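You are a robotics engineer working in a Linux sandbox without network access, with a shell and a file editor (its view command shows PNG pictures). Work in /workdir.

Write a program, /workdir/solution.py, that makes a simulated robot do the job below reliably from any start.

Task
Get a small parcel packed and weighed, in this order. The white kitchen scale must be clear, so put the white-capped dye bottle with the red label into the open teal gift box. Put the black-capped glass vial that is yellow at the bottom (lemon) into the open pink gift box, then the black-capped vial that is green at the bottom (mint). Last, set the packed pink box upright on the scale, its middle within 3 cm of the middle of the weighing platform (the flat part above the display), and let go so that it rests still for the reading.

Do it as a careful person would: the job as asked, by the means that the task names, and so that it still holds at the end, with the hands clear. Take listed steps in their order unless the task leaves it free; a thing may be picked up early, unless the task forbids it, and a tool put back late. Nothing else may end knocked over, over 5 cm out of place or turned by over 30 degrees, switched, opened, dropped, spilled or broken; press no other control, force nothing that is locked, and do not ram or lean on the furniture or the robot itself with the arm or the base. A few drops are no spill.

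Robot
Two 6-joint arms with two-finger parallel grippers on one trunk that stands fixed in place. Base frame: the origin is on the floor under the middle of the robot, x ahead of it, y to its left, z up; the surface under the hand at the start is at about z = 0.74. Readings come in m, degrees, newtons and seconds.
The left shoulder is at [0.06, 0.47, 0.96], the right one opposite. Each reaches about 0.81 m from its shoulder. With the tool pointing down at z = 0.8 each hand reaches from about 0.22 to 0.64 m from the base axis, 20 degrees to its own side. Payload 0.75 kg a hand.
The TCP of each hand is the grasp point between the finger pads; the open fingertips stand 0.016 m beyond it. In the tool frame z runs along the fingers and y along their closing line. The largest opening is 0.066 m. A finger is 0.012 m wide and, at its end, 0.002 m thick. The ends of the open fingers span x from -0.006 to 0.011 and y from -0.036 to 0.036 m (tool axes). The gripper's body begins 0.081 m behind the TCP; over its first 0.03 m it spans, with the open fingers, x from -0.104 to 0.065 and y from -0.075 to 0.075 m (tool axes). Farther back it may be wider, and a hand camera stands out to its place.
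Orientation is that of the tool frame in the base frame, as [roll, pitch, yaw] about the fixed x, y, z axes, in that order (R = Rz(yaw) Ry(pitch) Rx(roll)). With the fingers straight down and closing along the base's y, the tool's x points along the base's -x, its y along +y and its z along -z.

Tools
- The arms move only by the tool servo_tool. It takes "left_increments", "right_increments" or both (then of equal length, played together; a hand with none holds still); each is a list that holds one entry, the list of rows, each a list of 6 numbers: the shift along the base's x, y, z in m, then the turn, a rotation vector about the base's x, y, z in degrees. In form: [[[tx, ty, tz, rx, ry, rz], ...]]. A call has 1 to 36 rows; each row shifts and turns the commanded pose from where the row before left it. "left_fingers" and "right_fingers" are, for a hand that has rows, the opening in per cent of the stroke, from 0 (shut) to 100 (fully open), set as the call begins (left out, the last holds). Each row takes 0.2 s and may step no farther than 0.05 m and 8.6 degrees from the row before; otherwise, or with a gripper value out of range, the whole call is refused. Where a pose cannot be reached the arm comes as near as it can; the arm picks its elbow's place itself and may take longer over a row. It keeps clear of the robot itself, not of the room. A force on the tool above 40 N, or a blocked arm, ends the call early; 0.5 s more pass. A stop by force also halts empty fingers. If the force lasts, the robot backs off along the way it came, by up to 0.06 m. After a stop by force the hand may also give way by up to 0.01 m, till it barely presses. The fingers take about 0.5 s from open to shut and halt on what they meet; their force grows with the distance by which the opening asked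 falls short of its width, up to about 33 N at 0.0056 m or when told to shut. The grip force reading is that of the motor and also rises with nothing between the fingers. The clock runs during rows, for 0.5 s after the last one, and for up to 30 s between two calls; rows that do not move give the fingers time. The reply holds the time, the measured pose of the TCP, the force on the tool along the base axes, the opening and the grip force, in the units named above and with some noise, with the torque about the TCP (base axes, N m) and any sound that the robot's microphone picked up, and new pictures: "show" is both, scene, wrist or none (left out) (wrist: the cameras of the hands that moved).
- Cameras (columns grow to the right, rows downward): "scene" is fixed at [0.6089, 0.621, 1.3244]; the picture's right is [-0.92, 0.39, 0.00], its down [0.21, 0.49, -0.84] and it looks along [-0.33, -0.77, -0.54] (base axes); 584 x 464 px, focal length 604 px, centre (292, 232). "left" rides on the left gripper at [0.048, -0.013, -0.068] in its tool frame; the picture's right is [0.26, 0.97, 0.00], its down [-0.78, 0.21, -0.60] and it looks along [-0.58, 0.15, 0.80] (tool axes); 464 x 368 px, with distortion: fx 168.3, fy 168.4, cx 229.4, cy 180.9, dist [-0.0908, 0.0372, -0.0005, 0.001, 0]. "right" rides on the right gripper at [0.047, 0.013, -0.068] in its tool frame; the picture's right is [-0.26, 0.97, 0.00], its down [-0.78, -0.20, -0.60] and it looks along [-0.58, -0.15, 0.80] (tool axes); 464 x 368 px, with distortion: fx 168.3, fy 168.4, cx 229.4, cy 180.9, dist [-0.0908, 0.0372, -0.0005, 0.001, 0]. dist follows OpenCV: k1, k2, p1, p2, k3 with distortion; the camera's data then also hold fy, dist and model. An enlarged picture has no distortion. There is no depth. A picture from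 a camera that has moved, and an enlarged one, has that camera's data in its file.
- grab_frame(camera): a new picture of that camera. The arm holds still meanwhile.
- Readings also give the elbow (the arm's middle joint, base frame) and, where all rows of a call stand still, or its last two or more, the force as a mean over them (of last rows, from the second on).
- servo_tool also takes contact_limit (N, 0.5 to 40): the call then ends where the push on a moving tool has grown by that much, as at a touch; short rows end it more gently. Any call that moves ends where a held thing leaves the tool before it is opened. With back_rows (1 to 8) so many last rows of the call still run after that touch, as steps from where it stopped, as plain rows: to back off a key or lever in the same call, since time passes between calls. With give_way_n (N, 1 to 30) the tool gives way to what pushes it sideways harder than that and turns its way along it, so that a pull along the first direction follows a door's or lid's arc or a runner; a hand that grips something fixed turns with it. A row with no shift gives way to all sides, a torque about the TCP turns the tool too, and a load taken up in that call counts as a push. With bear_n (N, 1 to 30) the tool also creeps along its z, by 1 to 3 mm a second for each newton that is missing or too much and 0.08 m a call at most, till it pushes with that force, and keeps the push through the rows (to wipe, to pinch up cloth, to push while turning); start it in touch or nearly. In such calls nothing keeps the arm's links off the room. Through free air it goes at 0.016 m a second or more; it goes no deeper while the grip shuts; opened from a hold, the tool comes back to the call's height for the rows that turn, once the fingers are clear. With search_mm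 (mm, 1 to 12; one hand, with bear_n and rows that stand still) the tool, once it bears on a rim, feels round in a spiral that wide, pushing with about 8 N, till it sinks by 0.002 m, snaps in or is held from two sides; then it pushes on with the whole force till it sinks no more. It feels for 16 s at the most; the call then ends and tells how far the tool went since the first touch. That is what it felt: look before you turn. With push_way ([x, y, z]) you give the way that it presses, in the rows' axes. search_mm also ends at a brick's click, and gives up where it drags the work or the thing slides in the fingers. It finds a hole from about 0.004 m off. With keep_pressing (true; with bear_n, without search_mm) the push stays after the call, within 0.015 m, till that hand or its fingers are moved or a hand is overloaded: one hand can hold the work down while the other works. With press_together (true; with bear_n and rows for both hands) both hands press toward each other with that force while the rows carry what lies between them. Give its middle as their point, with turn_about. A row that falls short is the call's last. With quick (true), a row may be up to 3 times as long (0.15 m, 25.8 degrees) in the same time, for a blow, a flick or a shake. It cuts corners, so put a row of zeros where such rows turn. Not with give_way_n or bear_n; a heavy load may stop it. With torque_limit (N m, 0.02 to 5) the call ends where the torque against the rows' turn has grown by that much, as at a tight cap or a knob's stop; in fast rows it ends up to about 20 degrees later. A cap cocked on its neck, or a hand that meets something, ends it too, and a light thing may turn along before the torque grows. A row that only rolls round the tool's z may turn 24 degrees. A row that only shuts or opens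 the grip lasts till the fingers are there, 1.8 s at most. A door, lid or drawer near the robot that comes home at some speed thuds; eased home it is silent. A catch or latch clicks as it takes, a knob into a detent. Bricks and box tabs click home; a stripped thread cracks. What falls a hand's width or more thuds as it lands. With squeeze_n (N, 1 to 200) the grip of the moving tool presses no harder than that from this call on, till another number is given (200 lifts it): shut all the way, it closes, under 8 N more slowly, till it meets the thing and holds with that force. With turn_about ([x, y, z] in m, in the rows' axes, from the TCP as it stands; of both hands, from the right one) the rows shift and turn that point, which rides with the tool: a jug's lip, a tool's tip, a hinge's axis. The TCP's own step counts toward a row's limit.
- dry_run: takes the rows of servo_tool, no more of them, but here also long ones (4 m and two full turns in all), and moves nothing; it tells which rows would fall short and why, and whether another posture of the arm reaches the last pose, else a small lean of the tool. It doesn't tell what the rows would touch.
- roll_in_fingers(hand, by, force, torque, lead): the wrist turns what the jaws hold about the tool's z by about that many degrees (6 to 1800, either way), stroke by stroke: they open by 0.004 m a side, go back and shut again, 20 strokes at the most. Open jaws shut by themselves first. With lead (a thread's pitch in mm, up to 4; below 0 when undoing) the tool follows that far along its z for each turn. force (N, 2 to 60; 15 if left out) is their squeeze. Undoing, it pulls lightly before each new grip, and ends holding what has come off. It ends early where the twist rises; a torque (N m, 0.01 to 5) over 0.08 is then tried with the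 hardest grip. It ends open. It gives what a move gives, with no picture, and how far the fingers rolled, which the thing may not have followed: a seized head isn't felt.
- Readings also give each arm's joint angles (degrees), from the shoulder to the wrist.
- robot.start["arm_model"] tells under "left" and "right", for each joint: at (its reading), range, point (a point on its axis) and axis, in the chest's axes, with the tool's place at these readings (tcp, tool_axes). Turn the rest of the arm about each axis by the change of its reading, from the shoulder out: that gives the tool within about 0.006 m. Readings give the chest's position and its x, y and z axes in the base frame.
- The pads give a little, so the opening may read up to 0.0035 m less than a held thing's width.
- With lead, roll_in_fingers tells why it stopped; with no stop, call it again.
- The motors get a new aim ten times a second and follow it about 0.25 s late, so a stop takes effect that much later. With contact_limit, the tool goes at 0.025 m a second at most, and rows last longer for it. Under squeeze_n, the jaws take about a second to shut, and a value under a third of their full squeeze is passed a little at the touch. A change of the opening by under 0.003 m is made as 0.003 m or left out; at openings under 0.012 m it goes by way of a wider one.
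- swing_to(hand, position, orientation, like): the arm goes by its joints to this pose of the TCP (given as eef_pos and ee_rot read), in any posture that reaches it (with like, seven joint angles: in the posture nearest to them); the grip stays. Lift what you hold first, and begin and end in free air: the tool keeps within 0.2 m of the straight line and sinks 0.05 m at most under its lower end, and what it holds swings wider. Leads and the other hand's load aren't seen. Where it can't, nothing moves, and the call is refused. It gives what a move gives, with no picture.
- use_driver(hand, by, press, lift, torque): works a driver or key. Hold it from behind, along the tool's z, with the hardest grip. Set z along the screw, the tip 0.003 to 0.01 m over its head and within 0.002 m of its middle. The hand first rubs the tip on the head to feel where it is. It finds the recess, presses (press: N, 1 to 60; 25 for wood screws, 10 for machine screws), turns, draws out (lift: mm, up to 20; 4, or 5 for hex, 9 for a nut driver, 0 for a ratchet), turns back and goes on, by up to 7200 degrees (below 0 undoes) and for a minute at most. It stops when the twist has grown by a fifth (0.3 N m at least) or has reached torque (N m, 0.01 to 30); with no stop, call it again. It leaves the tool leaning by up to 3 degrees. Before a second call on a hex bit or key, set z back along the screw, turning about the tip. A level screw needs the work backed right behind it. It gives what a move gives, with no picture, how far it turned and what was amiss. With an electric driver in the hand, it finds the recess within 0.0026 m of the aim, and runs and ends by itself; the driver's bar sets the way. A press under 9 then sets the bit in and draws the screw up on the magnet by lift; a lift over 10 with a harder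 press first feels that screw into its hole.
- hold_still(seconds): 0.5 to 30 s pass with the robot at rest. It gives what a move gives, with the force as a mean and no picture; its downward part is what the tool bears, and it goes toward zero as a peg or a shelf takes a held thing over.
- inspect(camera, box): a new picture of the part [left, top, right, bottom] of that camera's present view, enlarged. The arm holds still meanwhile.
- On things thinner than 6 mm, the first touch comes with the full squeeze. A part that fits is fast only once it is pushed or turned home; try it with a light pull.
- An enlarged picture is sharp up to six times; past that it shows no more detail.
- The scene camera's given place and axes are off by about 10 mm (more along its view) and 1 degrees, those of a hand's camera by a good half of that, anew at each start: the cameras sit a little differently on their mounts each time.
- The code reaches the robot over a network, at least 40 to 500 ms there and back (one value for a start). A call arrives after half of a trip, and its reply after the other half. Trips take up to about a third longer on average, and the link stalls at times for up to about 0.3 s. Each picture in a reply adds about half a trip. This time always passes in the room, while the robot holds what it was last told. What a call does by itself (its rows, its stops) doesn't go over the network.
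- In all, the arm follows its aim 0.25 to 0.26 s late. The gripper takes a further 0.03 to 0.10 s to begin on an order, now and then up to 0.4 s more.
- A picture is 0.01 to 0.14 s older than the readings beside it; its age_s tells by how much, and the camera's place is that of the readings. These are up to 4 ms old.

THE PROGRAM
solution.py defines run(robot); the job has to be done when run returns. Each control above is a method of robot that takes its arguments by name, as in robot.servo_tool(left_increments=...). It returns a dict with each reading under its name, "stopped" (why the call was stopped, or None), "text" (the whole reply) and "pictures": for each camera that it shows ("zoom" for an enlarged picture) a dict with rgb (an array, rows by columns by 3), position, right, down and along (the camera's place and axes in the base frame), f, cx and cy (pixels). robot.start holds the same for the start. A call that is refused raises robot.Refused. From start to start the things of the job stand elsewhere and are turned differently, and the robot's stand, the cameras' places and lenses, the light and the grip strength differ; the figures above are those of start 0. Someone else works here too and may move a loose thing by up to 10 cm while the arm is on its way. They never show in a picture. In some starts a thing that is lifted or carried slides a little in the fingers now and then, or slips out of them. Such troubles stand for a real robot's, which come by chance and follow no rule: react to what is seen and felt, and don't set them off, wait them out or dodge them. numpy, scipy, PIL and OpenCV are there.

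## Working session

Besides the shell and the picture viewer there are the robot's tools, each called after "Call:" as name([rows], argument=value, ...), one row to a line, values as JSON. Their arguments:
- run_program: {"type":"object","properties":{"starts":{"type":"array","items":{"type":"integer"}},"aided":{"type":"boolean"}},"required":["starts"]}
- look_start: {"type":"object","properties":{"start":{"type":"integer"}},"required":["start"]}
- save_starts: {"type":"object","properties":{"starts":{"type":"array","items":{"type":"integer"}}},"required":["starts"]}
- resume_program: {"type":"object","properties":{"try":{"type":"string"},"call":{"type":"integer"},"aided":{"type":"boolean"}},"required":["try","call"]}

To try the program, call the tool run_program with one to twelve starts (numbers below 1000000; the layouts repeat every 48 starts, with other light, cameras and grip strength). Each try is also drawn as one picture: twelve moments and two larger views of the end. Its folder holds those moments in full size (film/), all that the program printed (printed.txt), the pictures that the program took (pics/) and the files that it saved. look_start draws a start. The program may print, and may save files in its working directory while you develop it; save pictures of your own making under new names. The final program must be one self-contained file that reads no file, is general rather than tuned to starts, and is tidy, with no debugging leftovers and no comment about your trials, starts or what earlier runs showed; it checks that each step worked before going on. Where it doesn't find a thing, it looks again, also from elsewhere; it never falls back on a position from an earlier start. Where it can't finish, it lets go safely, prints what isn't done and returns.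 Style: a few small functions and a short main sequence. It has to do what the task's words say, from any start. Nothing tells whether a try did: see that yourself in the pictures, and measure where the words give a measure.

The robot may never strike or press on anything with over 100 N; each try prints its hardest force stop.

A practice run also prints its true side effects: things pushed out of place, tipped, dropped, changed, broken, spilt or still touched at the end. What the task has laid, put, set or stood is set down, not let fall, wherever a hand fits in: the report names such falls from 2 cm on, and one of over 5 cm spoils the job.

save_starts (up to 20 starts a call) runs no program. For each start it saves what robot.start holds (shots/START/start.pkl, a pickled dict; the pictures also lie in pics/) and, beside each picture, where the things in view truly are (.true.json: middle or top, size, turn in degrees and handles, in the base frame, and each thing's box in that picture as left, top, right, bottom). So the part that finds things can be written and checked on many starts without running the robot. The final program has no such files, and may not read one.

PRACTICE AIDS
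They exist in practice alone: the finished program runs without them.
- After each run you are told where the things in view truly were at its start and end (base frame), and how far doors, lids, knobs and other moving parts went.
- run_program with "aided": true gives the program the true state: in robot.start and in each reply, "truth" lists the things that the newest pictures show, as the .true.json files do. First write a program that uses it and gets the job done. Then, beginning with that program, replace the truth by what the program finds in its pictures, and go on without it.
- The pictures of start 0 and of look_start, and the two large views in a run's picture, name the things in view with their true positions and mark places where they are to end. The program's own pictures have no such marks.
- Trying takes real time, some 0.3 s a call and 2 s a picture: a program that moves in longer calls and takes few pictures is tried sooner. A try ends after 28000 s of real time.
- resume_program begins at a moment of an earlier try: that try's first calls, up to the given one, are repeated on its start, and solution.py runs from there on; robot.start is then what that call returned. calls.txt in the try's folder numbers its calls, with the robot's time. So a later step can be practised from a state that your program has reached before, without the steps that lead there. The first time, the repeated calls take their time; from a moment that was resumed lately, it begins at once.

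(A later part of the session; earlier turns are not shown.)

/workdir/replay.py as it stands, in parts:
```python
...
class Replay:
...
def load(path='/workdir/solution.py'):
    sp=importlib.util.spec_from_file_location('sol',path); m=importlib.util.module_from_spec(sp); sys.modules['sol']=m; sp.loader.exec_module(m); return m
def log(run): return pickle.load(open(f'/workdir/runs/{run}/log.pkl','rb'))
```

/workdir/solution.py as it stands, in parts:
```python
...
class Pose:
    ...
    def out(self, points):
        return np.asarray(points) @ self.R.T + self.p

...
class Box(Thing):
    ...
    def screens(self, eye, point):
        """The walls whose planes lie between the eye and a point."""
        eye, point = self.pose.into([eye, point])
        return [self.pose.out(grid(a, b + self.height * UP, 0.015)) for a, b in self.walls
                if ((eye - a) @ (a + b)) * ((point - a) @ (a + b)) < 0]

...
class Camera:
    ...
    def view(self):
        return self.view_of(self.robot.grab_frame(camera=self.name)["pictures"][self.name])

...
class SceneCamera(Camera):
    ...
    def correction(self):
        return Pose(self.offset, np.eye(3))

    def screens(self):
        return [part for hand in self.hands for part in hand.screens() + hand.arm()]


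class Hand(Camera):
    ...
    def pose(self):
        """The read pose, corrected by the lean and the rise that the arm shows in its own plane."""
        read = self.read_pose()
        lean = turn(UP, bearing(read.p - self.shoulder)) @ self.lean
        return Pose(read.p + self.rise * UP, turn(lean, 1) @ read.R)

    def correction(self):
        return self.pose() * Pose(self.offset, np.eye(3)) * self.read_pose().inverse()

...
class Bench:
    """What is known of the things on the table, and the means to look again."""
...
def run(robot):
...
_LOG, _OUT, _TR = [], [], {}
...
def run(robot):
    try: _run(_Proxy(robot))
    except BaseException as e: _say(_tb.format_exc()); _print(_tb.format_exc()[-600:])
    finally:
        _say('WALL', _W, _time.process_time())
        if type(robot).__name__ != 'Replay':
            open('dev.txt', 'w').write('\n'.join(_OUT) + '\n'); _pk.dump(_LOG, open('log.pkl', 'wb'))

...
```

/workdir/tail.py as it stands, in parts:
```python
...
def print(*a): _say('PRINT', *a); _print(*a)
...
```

Call:
run_program(starts=[83,85,87,88,89,90], aided=true)

```text
start 83: the program ran to its end; ended at 244 s after 235 calls; force stops 0; side effects: lemon scent was dropped, not set down; picture: runs/021_start83/film.png
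truly, at the start (base frame, m): red dye bottle middle [0.308, 0.15, 0.792], turned -90.0 degrees; gift box middle [0.53, 0.147, 0.788], turned 171.0 degrees; lemon scent vial middle [0.43, 0.02, 0.768], turned -90.0 degrees; gift box middle [0.282, -0.099, 0.788], turned 121.0 degrees; mint scent vial middle [0.37, -0.23, 0.768], turned -90.0 degrees; kitchen scale pan top [0.308, 0.15, 0.758], turned -90.0 degrees; red dye lid middle [0.308, 0.15, 0.833], turned to -0.0 degrees (shut 0.0, open 165.0); vial cap middle [0.37, -0.23, 0.793], turned -90.0 degrees; bottle cap middle [0.308, 0.15, 0.823], turned -90.0 degrees; vial cap middle [0.43, 0.02, 0.793], turned -90.0 degrees; kitchen scale tare button middle [0.204, 0.095, 0.759], slid to -0.0 (shut 0.0, open 0.002); kitchen scale middle [0.29, 0.15, 0.749], turned -90.0 degrees; spare cup middle [0.48, -0.26, 0.763], turned -90.0 degrees; stir stick middle [0.54, -0.14, 0.741], turned 70.0 degrees; spare cup middle [0.465, -0.36, 0.763], turned -90.0 degrees; mould lid middle [0.682, -0.061, 0.774], turned to -0.0 degrees (shut 0.0, open 172.0)
truly, at the end (base frame, m): red dye bottle middle [0.506, 0.149, 0.778], turned -50.0 degrees; gift box middle [0.53, 0.147, 0.788], turned 171.0 degrees; lemon scent vial middle [0.293, 0.126, 0.772], turned 158.0 degrees; gift box middle [0.305, 0.149, 0.806], turned 91.0 degrees; mint scent vial middle [0.337, 0.144, 0.79], turned -114.0 degrees; kitchen scale pan top [0.308, 0.15, 0.758], turned -90.0 degrees; vial cap middle [0.337, 0.144, 0.815], turned -114.0 degrees; measuring jug middle [0.465, -0.525, 0.812], turned -90.0 degrees; kitchen scale middle [0.29, 0.15, 0.749], turned -90.0 degrees; spare cup middle [0.465, -0.36, 0.763], turned -90.0 degrees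; vial cap middle [0.285, 0.102, 0.771], turned 158.0 degrees; kitchen scale tare button middle [0.204, 0.095, 0.759], slid to -0.0 (shut 0.0, open 0.002); spare cup middle [0.48, -0.26, 0.763], turned -90.0 degrees; red dye lid middle [0.506, 0.149, 0.819], turned to -0.0 degrees (shut 0.0, open 165.0); bottle cap middle [0.506, 0.149, 0.809], turned -50.0 degrees
truly, parts that move: red dye lid turns from 0 (shut) to 165 (open) degrees: -0 at the start, -0 to -0 on the way, -0 at the end; kitchen scale tare button slides from 0 (shut) to 2 (open) mm: -0 at the start, -0 to -0 on the way, -0 at the end; mould lid turns from 0 (shut) to 172 (open) degrees: -0 at the start, -0 to -0 on the way, -0 at the end
Trying again: the lemon vial has slipped out
Trying again: there's no way in sight to bring the lemon vial to the pink box
Trying again: there's no way in sight to bring the lemon vial to the pink box
Trying again: there's no way in sight to bring the lemon vial to the pink box
The lemon vial fell into its place at the pink box, and couldn't be set down anew.
Trying again: the mint vial has slipped out
The parcel is packed and stands on the scale.

start 85: the program ran to its end; ended at 265 s after 290 calls; force stops 0; side effects: lemon scent was dropped, not set down; picture: runs/021_start85/film.png
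truly, at the start (base frame, m): red dye bottle middle [0.358, 0.15, 0.792], turned -90.0 degrees; gift box middle [0.533, 0.172, 0.788], turned 93.0 degrees; lemon scent vial middle [0.48, 0.02, 0.768], turned -90.0 degrees; gift box middle [0.269, -0.086, 0.788], turned 32.0 degrees; mint scent vial middle [0.42, -0.23, 0.768], turned -90.0 degrees; kitchen scale pan top [0.358, 0.15, 0.758], turned -90.0 degrees; red dye lid middle [0.358, 0.15, 0.833], turned to -0.0 degrees (shut 0.0, open 165.0); bottle cap middle [0.358, 0.15, 0.823], turned -90.0 degrees; measuring jug middle [0.515, -0.525, 0.812], turned -90.0 degrees; kitchen scale tare button middle [0.254, 0.095, 0.759], slid to -0.0 (shut 0.0, open 0.002); kitchen scale middle [0.34, 0.15, 0.749], turned -90.0 degrees; spare cup middle [0.515, -0.36, 0.763], turned -90.0 degrees; lamp head middle [0.754, -0.53, 1.025], turned to 0.2 degrees (shut 0.0, open 45.0); vial cap middle [0.42, -0.23, 0.793], turned -90.0 degrees; vial cap middle [0.48, 0.02, 0.793], turned -90.0 degrees; spare cup middle [0.53, -0.26, 0.763], turned -90.0 degrees
truly, at the end (base frame, m): red dye bottle middle [0.509, 0.172, 0.778], turned -41.0 degrees; gift box middle [0.533, 0.172, 0.788], turned 93.0 degrees; lemon scent vial middle [0.251, -0.12, 0.754], turned 173.0 degrees; gift box middle [0.269, -0.086, 0.788], turned 32.0 degrees; mint scent vial middle [0.42, -0.23, 0.768], turned -90.0 degrees; kitchen scale pan top [0.358, 0.15, 0.758], turned -90.0 degrees; vial cap middle [0.42, -0.23, 0.793], turned -90.0 degrees; vial cap middle [0.249, -0.145, 0.753], turned 173.0 degrees; kitchen scale middle [0.34, 0.15, 0.749], turned -90.0 degrees; measuring jug middle [0.515, -0.525, 0.812], turned -90.0 degrees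; kitchen scale tare button middle [0.254, 0.095, 0.759], slid to -0.0 (shut 0.0, open 0.002); spare cup middle [0.515, -0.36, 0.763], turned -90.0 degrees; red dye lid middle [0.509, 0.172, 0.819], turned to -0.0 degrees (shut 0.0, open 165.0); bottle cap middle [0.509, 0.172, 0.809], turned -41.0 degrees; spare cup middle [0.53, -0.26, 0.763], turned -90.0 degrees
truly, parts that move: red dye lid turns from 0 (shut) to 165 (open) degrees: -0 at the start, -0 to 0.1 on the way, -0 at the end; kitchen scale tare button slides from 0 (shut) to 2 (open) mm: -0 at the start, -0 to -0 on the way, -0 at the end; lamp head turns from 0 (shut) to 45 (open) degrees: 0.2 at the start, 0.2 to 0.2 on the way, 0.2 at the end; mould lid turns from 0 (shut) to 172 (open) degrees: -0 at the start, -0 to -0 on the way, -0 at the end
Trying again: the lemon vial has slipped out
Stopped, as the lemon vial can't be found. Not done: lemon vial to pink box; mint vial to pink box; pink box to scale

start 87: the program ran to its end; ended at 350 s after 253 calls; force stops 0; side effects: mint scent was dropped, not set down; picture: runs/021_start87/film.png
truly, at the start (base frame, m): red dye bottle middle [0.308, 0.15, 0.792], turned -90.0 degrees; gift box middle [0.499, 0.149, 0.788], turned -11.0 degrees; lemon scent vial middle [0.43, 0.02, 0.768], turned -90.0 degrees; gift box middle [0.295, -0.056, 0.788], turned -18.0 degrees; mint scent vial middle [0.37, -0.23, 0.768], turned -90.0 degrees; kitchen scale pan top [0.308, 0.15, 0.758], turned -90.0 degrees; red dye lid middle [0.308, 0.15, 0.833], turned to -0.0 degrees (shut 0.0, open 165.0); vial cap middle [0.37, -0.23, 0.793], turned -90.0 degrees; bottle cap middle [0.308, 0.15, 0.823], turned -90.0 degrees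; vial cap middle [0.43, 0.02, 0.793], turned -90.0 degrees; spare cup middle [0.48, -0.26, 0.763], turned -90.0 degrees; kitchen scale middle [0.29, 0.15, 0.749], turned -90.0 degrees; kitchen scale tare button middle [0.204, 0.095, 0.759], slid to -0.0 (shut 0.0, open 0.002); stir stick middle [0.54, -0.14, 0.741], turned 70.0 degrees; spare cup middle [0.465, -0.36, 0.763], turned -90.0 degrees
truly, at the end (base frame, m): red dye bottle middle [0.474, 0.151, 0.778], turned -54.0 degrees; gift box middle [0.499, 0.149, 0.788], turned -11.0 degrees; lemon scent vial middle [0.306, 0.176, 0.772], turned 6.0 degrees; gift box middle [0.309, 0.15, 0.806], turned 4.0 degrees; mint scent vial middle [0.277, 0.129, 0.772], turned -174.0 degrees; kitchen scale pan top [0.308, 0.15, 0.758], turned -90.0 degrees; vial cap middle [0.274, 0.153, 0.771], turned -174.0 degrees; vial cap middle [0.308, 0.151, 0.771], turned 6.0 degrees; measuring jug middle [0.465, -0.525, 0.812], turned -90.0 degrees; kitchen scale middle [0.29, 0.15, 0.749], turned -90.0 degrees; spare cup middle [0.465, -0.36, 0.763], turned -90.0 degrees; kitchen scale tare button middle [0.204, 0.095, 0.759], slid to -0.0 (shut 0.0, open 0.002); spare cup middle [0.48, -0.26, 0.763], turned -90.0 degrees; red dye lid middle [0.474, 0.151, 0.819], turned to -0.0 degrees (shut 0.0, open 165.0); bottle cap middle [0.474, 0.151, 0.809], turned -54.0 degrees
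truly, parts that move: red dye lid turns from 0 (shut) to 165 (open) degrees: -0 at the start, -0 to 0.2 on the way, -0 at the end; kitchen scale tare button slides from 0 (shut) to 2 (open) mm: -0 at the start, -0 to -0 on the way, -0 at the end; mould lid turns from 0 (shut) to 172 (open) degrees: -0 at the start, -0 to -0 on the way, -0 at the end
Trying again: the lemon vial has slipped out
Trying again: the mint vial has slipped out
Trying again: the mint vial has moved
Trying again: there's no way in sight to bring the mint vial to the pink box
Trying again: there's no way in sight to bring the mint vial to the pink box
The mint vial fell into its place at the pink box, and couldn't be set down anew.
The parcel is packed and stands on the scale.

start 88: the program ran to its end; ended at 255 s after 184 calls; force stops 0; side effects: none; picture: runs/021_start88/film.png
truly, at the start (base frame, m): red dye bottle middle [0.308, 0.15, 0.792], turned -90.0 degrees; gift box middle [0.514, 0.251, 0.788], turned -51.0 degrees; lemon scent vial middle [0.43, 0.02, 0.768], turned -90.0 degrees; gift box middle [0.317, -0.128, 0.788], turned -168.0 degrees; mint scent vial middle [0.37, -0.23, 0.768], turned -90.0 degrees; kitchen scale pan top [0.308, 0.15, 0.758], turned -90.0 degrees; red dye lid middle [0.308, 0.15, 0.833], turned to -0.0 degrees (shut 0.0, open 165.0); bottle cap middle [0.308, 0.15, 0.823], turned -90.0 degrees; vial cap middle [0.37, -0.23, 0.793], turned -90.0 degrees; kitchen scale middle [0.29, 0.15, 0.749], turned -90.0 degrees; vial cap middle [0.43, 0.02, 0.793], turned -90.0 degrees; kitchen scale tare button middle [0.204, 0.095, 0.759], slid to -0.0 (shut 0.0, open 0.002); spare cup middle [0.48, -0.26, 0.763], turned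 -90.0 degrees
truly, at the end (base frame, m): red dye bottle middle [0.523, 0.239, 0.778], turned -90.0 degrees; gift box middle [0.514, 0.251, 0.788], turned -51.0 degrees; lemon scent vial middle [0.314, 0.166, 0.79], turned -79.0 degrees; gift box middle [0.314, 0.152, 0.806], turned -97.0 degrees; mint scent vial middle [0.312, 0.126, 0.79], turned -105.0 degrees; kitchen scale pan top [0.308, 0.15, 0.758], turned -90.0 degrees; vial cap middle [0.314, 0.166, 0.815], turned -79.0 degrees; vial cap middle [0.312, 0.126, 0.815], turned -105.0 degrees; measuring jug middle [0.465, -0.525, 0.812], turned -90.0 degrees; kitchen scale middle [0.29, 0.15, 0.749], turned -90.0 degrees; spare cup middle [0.465, -0.36, 0.763], turned -90.0 degrees; kitchen scale tare button middle [0.204, 0.095, 0.759], slid to -0.0 (shut 0.0, open 0.002); red dye lid middle [0.522, 0.239, 0.819], turned to -0.0 degrees (shut 0.0, open 165.0); spare cup middle [0.48, -0.26, 0.763], turned -90.0 degrees; bottle cap middle [0.523, 0.239, 0.809], turned -90.0 degrees
truly, parts that move: red dye lid turns from 0 (shut) to 165 (open) degrees: -0 at the start, -0 to 0.2 on the way, -0 at the end; kitchen scale tare button slides from 0 (shut) to 2 (open) mm: -0 at the start, -0 to -0 on the way, -0 at the end; mould lid turns from 0 (shut) to 172 (open) degrees: -0 at the start, -0 to -0 on the way, -0 at the end
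Trying again: the lemon vial has slipped out
Trying again: the mint vial has slipped out
The parcel is packed and stands on the scale.

start 89: the program ran to its end; ended at 285 s after 201 calls; force stops 0; side effects: none; picture: runs/021_start89/film.png
truly, at the start (base frame, m): red dye bottle middle [0.358, 0.1, 0.792], turned -90.0 degrees; gift box middle [0.594, 0.109, 0.788], turned 80.0 degrees; lemon scent vial middle [0.48, -0.03, 0.768], turned -90.0 degrees; gift box middle [0.272, -0.106, 0.788], turned -105.0 degrees; mint scent vial middle [0.42, -0.28, 0.768], turned -90.0 degrees; kitchen scale pan top [0.358, 0.1, 0.758], turned -90.0 degrees; red dye lid middle [0.358, 0.1, 0.833], turned to -0.0 degrees (shut 0.0, open 165.0); bottle cap middle [0.358, 0.1, 0.823], turned -90.0 degrees; vial cap middle [0.42, -0.28, 0.793], turned -90.0 degrees; vial cap middle [0.48, -0.03, 0.793], turned -90.0 degrees; kitchen scale tare button middle [0.254, 0.045, 0.759], slid to -0.0 (shut 0.0, open 0.002); kitchen scale middle [0.34, 0.1, 0.749], turned -90.0 degrees; spare cup middle [0.53, -0.31, 0.763], turned -90.0 degrees; stir stick middle [0.59, -0.19, 0.741], turned 70.0 degrees; spare cup middle [0.515, -0.41, 0.763], turned -90.0 degrees
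truly, at the end (base frame, m): red dye bottle middle [0.587, 0.108, 0.778], turned -18.0 degrees; gift box middle [0.594, 0.109, 0.788], turned 80.0 degrees; lemon scent vial middle [0.414, 0.1, 0.79], turned -148.0 degrees; gift box middle [0.362, 0.1, 0.806], turned -171.0 degrees; mint scent vial middle [0.345, 0.093, 0.79], turned -110.0 degrees; kitchen scale pan top [0.358, 0.1, 0.758], turned -90.0 degrees; vial cap middle [0.345, 0.093, 0.815], turned -110.0 degrees; spare cup middle [0.515, -0.41, 0.763], turned -90.0 degrees; vial cap middle [0.414, 0.1, 0.815], turned -148.0 degrees; measuring jug middle [0.515, -0.575, 0.812], turned -90.0 degrees; kitchen scale middle [0.34, 0.1, 0.749], turned -90.0 degrees; spare cup middle [0.53, -0.31, 0.763], turned -90.0 degrees; kitchen scale tare button middle [0.254, 0.045, 0.759], slid to -0.0 (shut 0.0, open 0.002)
truly, parts that move: red dye lid turns from 0 (shut) to 165 (open) degrees: -0 at the start, -0 to -0 on the way, -0 at the end; kitchen scale tare button slides from 0 (shut) to 2 (open) mm: -0 at the start, -0 to -0 on the way, -0 at the end; mould lid turns from 0 (shut) to 172 (open) degrees: -0 at the start, -0 to -0 on the way, -0 at the end
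Trying again: the lemon vial has slipped out
Trying again: the pink box isn't where it was
Trying again: the mint vial has slipped out
The parcel is packed and stands on the scale.

start 90: the program ran to its end; ended at 275 s after 190 calls; force stops 0; side effects: mint scent was dropped, not set down; picture: runs/021_start90/film.png
truly, at the start (base frame, m): red dye bottle middle [0.358, 0.15, 0.792], turned -90.0 degrees; gift box middle [0.546, 0.213, 0.788], turned 169.0 degrees; lemon scent vial middle [0.48, 0.02, 0.768], turned -90.0 degrees; gift box middle [0.321, -0.025, 0.788], turned 91.0 degrees; mint scent vial middle [0.42, -0.23, 0.768], turned -90.0 degrees; kitchen scale pan top [0.358, 0.15, 0.758], turned -90.0 degrees; red dye lid middle [0.358, 0.15, 0.833], turned to -0.0 degrees (shut 0.0, open 165.0); bottle cap middle [0.358, 0.15, 0.823], turned -90.0 degrees; vial cap middle [0.42, -0.23, 0.793], turned -90.0 degrees; kitchen scale middle [0.34, 0.15, 0.749], turned -90.0 degrees; vial cap middle [0.48, 0.02, 0.793], turned -90.0 degrees; kitchen scale tare button middle [0.254, 0.095, 0.759], slid to -0.0 (shut 0.0, open 0.002); spare cup middle [0.53, -0.26, 0.763], turned -90.0 degrees; stir stick middle [0.59, -0.14, 0.741], turned 70.0 degrees; spare cup middle [0.515, -0.36, 0.763], turned -90.0 degrees
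truly, at the end (base frame, m): red dye bottle middle [0.531, 0.214, 0.778], turned -51.0 degrees; gift box middle [0.546, 0.213, 0.788], turned 169.0 degrees; lemon scent vial middle [0.357, 0.121, 0.79], turned -118.0 degrees; gift box middle [0.359, 0.149, 0.806], turned 90.0 degrees; mint scent vial middle [0.388, 0.191, 0.772], turned -67.0 degrees; kitchen scale pan top [0.358, 0.15, 0.758], turned -90.0 degrees; vial cap middle [0.357, 0.121, 0.815], turned -118.0 degrees; vial cap middle [0.411, 0.201, 0.771], turned -67.0 degrees; kitchen scale middle [0.34, 0.15, 0.749], turned -90.0 degrees; kitchen scale tare button middle [0.254, 0.095, 0.759], slid to -0.0 (shut 0.0, open 0.002); measuring jug middle [0.515, -0.525, 0.812], turned -90.0 degrees; spare cup middle [0.515, -0.36, 0.763], turned -90.0 degrees; red dye lid middle [0.53, 0.214, 0.819], turned to -0.0 degrees (shut 0.0, open 165.0); bottle cap middle [0.531, 0.214, 0.809], turned -51.0 degrees; spare cup middle [0.53, -0.26, 0.763], turned -90.0 degrees
truly, parts that move: red dye lid turns from 0 (shut) to 165 (open) degrees: -0 at the start, -0 to -0 on the way, -0 at the end; kitchen scale tare button slides from 0 (shut) to 2 (open) mm: -0 at the start, -0 to -0 on the way, -0 at the end; mould lid turns from 0 (shut) to 172 (open) degrees: -0 at the start, -0 to -0 on the way, -0 at the end
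Trying again: the lemon vial has slipped out
Trying again: the mint vial has slipped out
Trying again: there's no way in sight to bring the mint vial to the pink box
Trying again: there's no way in sight to bring the mint vial to the pink box
Trying again: there's no way in sight to bring the mint vial to the pink box
The mint vial fell into its place at the pink box, and couldn't be set down anew.
The parcel is packed and stands on the scale.
```

```bash
cd /workdir && awk -F'[][]' '$2>=56 && $2<=135' runs/021_start85/dev.txt | grep -v 'search' | cut -c1-130 | awk '/ fit /{ if ($0 !~ /lemon/) next; n=split($0,a,"m0\\."); if (substr(a[2],1,2)+0<45) next } {print}' | head -70; ls runs/021_start85/pics | grep -v 'zoom\|json' | tr '\n' ' '
```

```text
[56] SPOT left pink box m0.89 s0.71 [ 0.268 -0.082  0.739] [-1.  2. -0.]
[56] PLACE lemon vial 0.26 [ 0.261 -0.086  0.801] head-68
[57]   mv l [ 21.  -55.2 -16. ] 10d  -> [257.2 -82.2 953. ] F [-9. 23. -5.] gap 0.0199 t72 
[58] SPOT left pink box m0.99 s0.54 [ 0.27  -0.082  0.74 ] [1. 4. 1.]
[58] PLACE lemon vial 0.17 [ 0.265 -0.074  0.802] head-58
[59]   mv l [-2.6  2.  -0.7] 0d  -> [257.5 -82.8 953.3] F [ 3. -7.  6.] gap 0.0199 t74 
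[60] TRUTH moved lemon vial [0.258, -0.083, 0.931] -> [0.251, -0.12, 0.754] [0.74, 0.768] 91
[60]   mv l [0. 0. 0.] 0d 75.75757575757575 -> [257.5 -82.7 953. ] F [ 2. -6.  6.] gap 0.0498 t75 
[61]   mv l [0. 0. 0.] 0d 0.0 -> [257.9 -82.4 952.7] F [ 0. -0.  2.] gap 0.0 t76 
[61] PRINT Trying again: the lemon vial has slipped out
[62] SPOT left pink box m0.99 s0.66 [ 0.269 -0.081  0.74 ] [-0.  4.  0.]
[64]  fit left lemon vial m0.73 s0.08 None [ 0.257 -0.169  0.74 ] err [  6. -49.  16.] tilt [ 0. -0.] yaw-0
[65]  fit left lemon vial m0.80 s0.85 False [ 0.384 -0.193  0.738] err [134. -73.  14.] tilt [1.5 1.4] yaw-0
[70]  fit left lemon vial m0.78 s0.87 False [ 0.385 -0.194  0.738] err [135. -73.  13.] tilt [1.7 1.8] yaw1
[71]  fit left lemon vial m0.80 s0.13 None [ 0.234 -0.156  0.74 ] err [-17. -36.  15.] tilt [0.1 0. ] yaw0
[72]  fit left lemon vial m0.66 s0.06 None [ 0.235 -0.165  0.74 ] err [-16. -45.  15.] tilt [-0.  0.] yaw0
[75] SPOT left lemon vial None
[76] SPOT scene pink box m0.91 s1.00 [ 0.277 -0.077  0.75 ] [ 8.  8. 10.]
[85]  fit scene lemon vial m0.96 s1.00 False [ 0.42  -0.224  0.737] err [ 169. -105.   13.] tilt [-0.7 -1.1] yaw5
[88]  fit scene lemon vial m0.49 s1.00 False [ 0.451 -0.263  0.749] err [ 184. -119.   -4.] tilt [-31.2  48. ] yaw123
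[89] SPOT scene lemon vial None
[90]   mv l [ 17.8  28.7 -14.6] 53d  -> [272.7 -52.7 938.9] F [-14.  25.  -5.] gap 0.0 t97 
[91] SPOT left pink box m0.92 s0.70 [ 0.27  -0.08   0.735] [ 0.  6. -4.]
[94]  fit left lemon vial m0.60 s0.54 None [ 0.275 -0.007  0.739] err [ 25. 112.  15.] tilt [ 0.2 -0.4] yaw0
[98]  fit left lemon vial m0.53 s1.00 False [ 0.402 -0.188  0.738] err [150. -69.  14.] tilt [-0.6 -0.5] yaw-0
[98]  fit left lemon vial m0.52 s1.00 None [ 0.263 -0.016  0.739] err [ 12. 104.  14.] tilt [ 0.1 -0.3] yaw-0
[98]  fit left lemon vial m0.55 s0.52 None [ 0.326 -0.021  0.74 ] err [75. 98. 16.] tilt [-0.8 -0.5] yaw0
[99]  fit left lemon vial m0.49 s1.00 False [ 0.46  -0.232  0.751] err [182. -99.  -3.] tilt [-51.5  25.1] yaw154
[101] SPOT left lemon vial None
[102]   mv l [-23.7  -9.5  -0.4] 50d  -> [250.7 -62.1 918.3] F [  9. -23.  -0.] gap 0.0 t107 
[103]   mv l [-1.7 -0.1 20.2] 4d  -> [247.6 -64.4 938.7] F [  8. -25.   2.] gap 0.0 t108 
[104]   mv l [-22.2  -7.3  -0.6] 50d  -> [227.1 -69.5 957.2] F [-5. 28. -7.] gap 0.0 t110 
[105] SPOT left pink box m0.86 s0.74 [ 0.273 -0.084  0.741] [3. 1. 1.]
[107]  fit left lemon vial m0.48 s1.00 True [ 0.237 -0.134  0.743] err [-14. -14.  19.] tilt [-0.8 -0. ] yaw-0
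[108]  fit left lemon vial m0.93 s0.23 None [ 0.261 -0.174  0.74 ] err [ 10. -54.  15.] tilt [-0.6 -0.4] yaw0
[110]  fit left lemon vial m0.48 s1.00 False [ 0.278 -0.202  0.751] err [ 13. -56.  -3.] tilt [-27.4  50.3] yaw-61
[113]  fit left lemon vial m0.47 s1.00 True [ 0.238 -0.135  0.744] err [-13. -15.  20.] tilt [0.2 0.5] yaw0
[114]  fit left lemon vial m0.60 s0.31 None [0.574 0.312 0.739] err [323. 432.  15.] tilt [-0. -0.] yaw-0
[118]  fit left lemon vial m0.48 s0.38 None [ 0.286 -0.213  0.751] err [ 19. -68.  -2.] tilt [-29.4  49.2] yaw121
[118] SPOT left lemon vial None
[119]   mv l [102.9 229.5  20.9] 10d  -> [329.6 155.4 972.1] F [ 10. -15.   1.] gap 0.0 t122 
[120] SPOT left pink box m0.97 s0.53 [ 0.263 -0.078  0.732] [-6.  7. -7.]
[128]  fit left lemon vial m0.86 s0.35 None [0.479 0.229 0.741] err [228. 349.  16.] tilt [0.1 0.2] yaw-0
[130]  fit left lemon vial m0.61 s1.00 False [0.469 0.24  0.749] err [218. 331.  -5.] tilt [  0.2 -57.3] yaw90
[130] SPOT left lemon vial None
[131]   mv l [-109.6   44.6    6. ] 22d  -> [221.6 199.6 983.8] F [  9. -14.   1.] gap 0.0 t132 
[132] SPOT left pink box m0.86 s0.40 [ 0.266 -0.079  0.733] [-3.  7. -7.]
000_left.png 000_right.png 000_scene.png 004_scene.png 011_right.png 015_left.png 019_left.png 023_left.png 026_left.png 032_left.png 034_left.png 047_left.png 052_left.png 058_left.png 060_left.png 066_left.png 069_left.png 073_left.png 089_scene.png 105_left.png 121_left.png 138_left.png 151_left.png 168_left.png 184_left.png 200_scene.png 216_right.png 233_right.png 247_right.png 262_right.png 278_right.png 294_right.png 308_scene.png 
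```

```bash
cd /workdir && python - <<'E'
import cv2,glob,numpy as np
fs=['073_left','105_left','121_left','216_right','233_right','262_right']
ims=[cv2.resize(cv2.imread(f'runs/021_start85/pics/{f}.png'),(464,368)) for f in fs]
cv2.imwrite('v/w.png',np.vstack([np.hstack(ims[:3]),np.hstack(ims[3:])]))
E
grep -n 'mv r\|SPOT right' runs/021_start85/dev.txt | tail -22 | cut -c1-120
```

```text
24:[10] SPOT right pink box m0.83 s0.55 [ 0.26  -0.078  0.746] [-7.  6.  6.]
26:[10] SPOT right scale m0.87 s0.25 [0.342 0.159 0.748] [2. 8. 8.]
28:[11]   mv r [-126.3 -235.8   24.5] 33d  -> [ 204.3 -394.8 1004.2] F [10.  6.  5.] gap 0.0661 t17 
323:[191]   mv r [ 19.8 303.2 -63.7] 18d  -> [220.9 -98.6 936.1] F [ -5. -15.  -1.] gap 0.0661 t178 
325:[192] SPOT right pink box m0.88 s0.93 [ 0.267 -0.091  0.738] [-1. -5. -1.]
343:[205] SPOT right lemon vial None
344:[206]   mv r [ 50.8 -17.4   4.4] 100d  -> [ 270.6 -113.1  940.2] F [-10. -13.  -4.] gap 0.0661 t193 
345:[207]   mv r [ 1.1 -2.9  0.3] 5d  -> [ 274.2 -113.   934. ] F [ 8. 12.  2.] gap 0.0661 t194 
347:[208] SPOT right pink box m0.73 s0.82 [ 0.272 -0.085  0.742] [2. 2. 3.]
365:[219] SPOT right lemon vial None
366:[220]   mv r [ 55.8 -47.   46.5] 83d  -> [ 328.7 -162.3  975. ] F [ 1.  0. -7.] gap 0.0661 t206 
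368:[221] SPOT right pink box m0.83 s0.55 [ 0.27  -0.084  0.74 ] [2. 1. 0.]
386:[233] SPOT right lemon vial None
387:[234]   mv r [-108.7  -37.7    5.5] 25d  -> [ 224.5 -196.3  990.1] F [ 8. 12.  2.] gap 0.0661 t217 
389:[235] SPOT right pink box m0.90 s0.82 [ 0.27  -0.088  0.742] [ 2. -2.  2.]
407:[248] SPOT right lemon vial None
408:[249]   mv r [ 55.5 136.3  -9.6] 52d  -> [276.2 -65.5 982.7] F [ -7. -14.  -3.] gap 0.0661 t229 
410:[250] SPOT right pink box m0.99 s0.61 [ 0.266 -0.087  0.741] [-3. -1.  1.]
428:[263] SPOT right lemon vial None
429:[264]   mv r [ 203.8 -174.5   -2.2] 10d  -> [ 477.  -237.1  979.4] F [-17.  -8.  -6.] gap 0.0661 t242 
446:[276] SPOT right lemon vial None
447:[277]   mv r [-277.  -162.9   21.1] 72d  -> [ 205.6 -397.2 1006.4] F [9. 6. 4.] gap 0.0661 t255 
```

View /workdir/v/w.png

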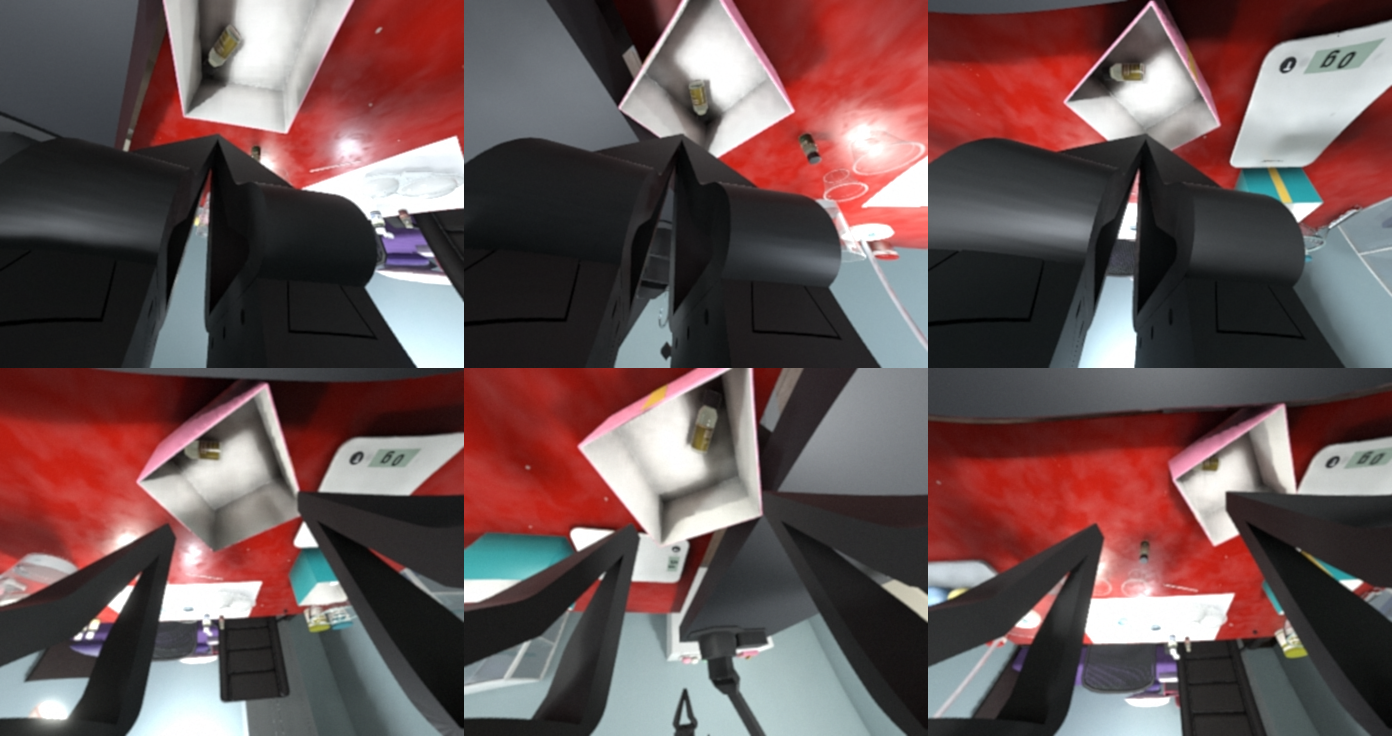

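```bash
cd /workdir && cat mkset.py t34.py replay.py; ls sets | head -50; python - <<'E'
import pickle
L=pickle.load(open('runs/021_start85/log.pkl','rb'))
for i,(k,kw,r) in enumerate(L):
    if i in(61,):
        print(k,[t for t in r['truth'] if 'vial' in t['name']])
E
```

```text
"""replay runs with their own solution and record every fit_near's inputs"""
import sys, pickle, copy, numpy as np
from replay import *
def record(run):
    S=load(f'/workdir/runs/{run}/solution.py'); out=[]; pics={}
    fn=S.Bench.fit_near; rf=S.refine; last={}
    def refine(view,*a,**k): last['view']=view; return rf(view,*a,**k)
    S.refine=refine
    def fit_near(b,cam,view,thing,pose,*a,**k):
        r=fn(b,cam,view,thing,pose,*a,**k); v=last['view']; t=S._TR.get(thing.name); c=cam.correction()
        out.append(dict(run=run,call=len(S._LOG),cam=cam.name,pic=v.picture,corr=(c.p,c.R),clear=np.packbits(v.clear),doubt=cam.doubt,name=thing.name,
            start=(pose.p,pose.R),known=thing.pose is pose,fit=(r.pose.p,r.pose.R,r.match,r.seen,r.marks),truth=copy.deepcopy(t),
            poses={o.name:(o.pose.p,o.pose.R) for o in b.large+b.small if o.pose},tool=None if cam.name=='scene' else (cam.pose().p,cam.pose().R)))
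        return r
    S.Bench.fit_near=fit_near; S._print=lambda *a:None
    S.run(Replay(log(run)))
    pickle.dump(out,open(f'/workdir/sets/{run}.pkl','wb')); print(run,len(out),len(S._LOG),len(log(run)))
if __name__=='__main__':
    for r in sys.argv[1:]: record(r)
from t19 import *; import sys
ims=[]
def draw(v,th,pose,txt):
    k=1.0; im=cv2.resize((255*(v.picture['rgb']/255)**.7).astype(np.uint8),None,fx=k,fy=k,interpolation=cv2.INTER_CUBIC)
    e=th.outline(pose.into(v.eye)); uv,_=v.across(e,pose); n=len(e); tg,n,st,seen=S.find_edges(v,e,pose,np.full(n,2.5),np.full(n,2.))
    for u,o,s,t in zip(uv,seen,st,tg): cv2.circle(im,tuple(np.round((u+.5)*k-.5).astype(int)),1,(0,0,255) if not o else (0,255,0) if s>.6 and np.linalg.norm(t-u)<1.6 else (255,255,0),-1)
    ims.append(label(im[:300],txt))
for a in sys.argv[1:]:
  name,run,call=a.split(':'); name=name.replace('_',' ')
  for d in items(name,run):
    if d['call']==int(call) and d['known']:
        b=bench(d); th={t.name:t for t in b.large+b.small}[name]; v=view(d); st=S.Pose(*d['start'])
        draw(v,th,st,f'{run} {call} start')
        r=b.search(v,th,th.middle(st),np.full(2,.025),[th.stance(S.turn(S.UP,a)@st.R) for a in(0,-6,6)],th.margin)[0]
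        draw(v,th,r[1],f'search {r[0]:.2f} {((r[1].p-st.p)*1000).round()}')
        f=b.fit_near(Cam(d),v,th,st); draw(v,th,f.pose,f'{f.match:.2f} {((f.pose.p-st.p)*1000).round()} {np.degrees(f.pose.R[:2,2]).round(1)}'); break
mont(ims,3,'v/w.png')
import sys, pickle, importlib.util, numpy as np
class Diverged(BaseException): pass
class Replay:
    class Refused(Exception): pass
    def __init__(s, L, stop=10**9): s.L=L; s.i=1; s.start=L[0][2]; s.stop=stop
    def __getattr__(s,k):
        def f(**kw):
            if s.i>=min(len(s.L),s.stop) or s.L[s.i][0]!=k: raise Diverged(f'{s.i} {k}')
            s.i+=1; return s.L[s.i-1][2]
        return f
def load(path='/workdir/solution.py'):
    sp=importlib.util.spec_from_file_location('sol',path); m=importlib.util.module_from_spec(sp); sys.modules['sol']=m; sp.loader.exec_module(m); return m
def log(run): return pickle.load(open(f'/workdir/runs/{run}/log.pkl','rb'))
010_start0.pkl
010_start1.pkl
010_start18.pkl
010_start19.pkl
010_start36.pkl
010_start5.pkl
010_start7.pkl
011_start10.pkl
011_start17.pkl
011_start19.pkl
011_start24.pkl
011_start26.pkl
011_start3.pkl
011_start4.pkl
011_start6.pkl
011_start7.pkl
011_start9.pkl
012_start11.pkl
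012_start12.pkl
012_start13.pkl
012_start15.pkl
012_start16.pkl
012_start20.pkl
012_start21.pkl
012_start22.pkl
012_start23.pkl
012_start25.pkl
012_start28.pkl
012_start8.pkl
013_start30.pkl
013_start32.pkl
016_start72.pkl
bottle.pk
vials.pk
grab_frame [{'name': 'lemon scent vial', 'centre': [0.251, -0.12, 0.754], 'size': [0.021, 0.021, 0.056], 'yaw': 173.0, 'tilt': 91, 'foot_top_z': [0.74, 0.768]}, {'name': 'mint scent vial', 'centre': [0.42, -0.23, 0.768], 'size': [0.021, 0.021, 0.056], 'yaw': -90.0, 'tilt': 0, 'foot_top_z': [0.74, 0.795]}, {'name': 'vial cap', 'centre': [0.249, -0.145, 0.753], 'size': [0.018, 0.018, 0.012], 'yaw': 173.0, 'tilt': 91, 'foot_top_z': [0.742, 0.765]}, {'name': 'vial cap', 'centre': [0.42, -0.23, 0.793], 'size': [0.018, 0.018, 0.012], 'yaw': -90.0, 'tilt': 0, 'foot_top_z': [0.786, 0.799]}]
```

```bash
cd /workdir && cat > mkbox.py <<'E'
"""record every spot() of a small thing that truly lies (not stands), with the state needed to redo it"""
import sys, pickle, copy, numpy as np
from replay import *
def record(run):
    S=load(f'/workdir/runs/{run}/solution.py'); out=[]; sp=S.Bench.spot; caps={}
    def spot(b,cam,view,thing,*a,**k):
        t=S._TR.get(thing.name); d=None
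        if thing in b.small and t and t['tilt']>60 and cam.name!='scene':
            T=[x for _,_,r in S._LOG[::-1] for x in r.get('truth',[]) if x['name'] in('vial cap','bottle cap') and np.linalg.norm(np.array(x['centre'])-t['centre'])<.036 and x['tilt']>60]
            c=cam.correction()
            if T: d=dict(run=run,call=len(S._LOG),cam=cam.name,pic=view.picture,corr=(c.p,c.R),cast=cam.cast,screens=cam.screens(),name=thing.name,truth=copy.deepcopy(t),cap=T[0]['centre'],
              poses={o.name:(o.pose.p,o.pose.R) for o in b.large+b.small if o.pose},boxes={n:copy.deepcopy(S._TR[n]) for n in('pink box','teal box')},n0=len(S._LOG))
        r=sp(b,cam,view,thing,*a,**k)
        if d: d['found']=r and (r.pose.p,r.pose.R,r.match,r.seen); d['zooms']=[x[2]['pictures']['zoom'] for x in S._LOG[d['n0']:] if x[0]=='inspect']; out.append(d)
        return r
    S.Bench.spot=spot; S._print=lambda *a:None
    S.run(Replay(log(run)))
    pickle.dump(out,open(f'/workdir/sets/ly_{run}.pk','wb')); print(run,len(out),len(S._LOG),len(log(run)),flush=True)
for r in sys.argv[1:]: record(r)
E
(python mkbox.py 021_start85 018_start83 018_start84 018_start85 017_start77 013_start32 > a.txt 2>&1 & python mkbox.py 021_start83 021_start87 021_start90 018_start86 017_start80 021_start88 > b.txt 2>&1; wait); cat a.txt b.txt
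```

```text
021_start85 13 291 291
018_start83 25 263 263
018_start84 9 227 227
018_start85 10 280 280
017_start77 7 166 166
013_start32 7 170 170
021_start83 9 236 236
021_start87 14 254 254
021_start90 5 191 191
018_start86 15 210 210
017_start80 4 185 185
021_start88 0 185 185
```

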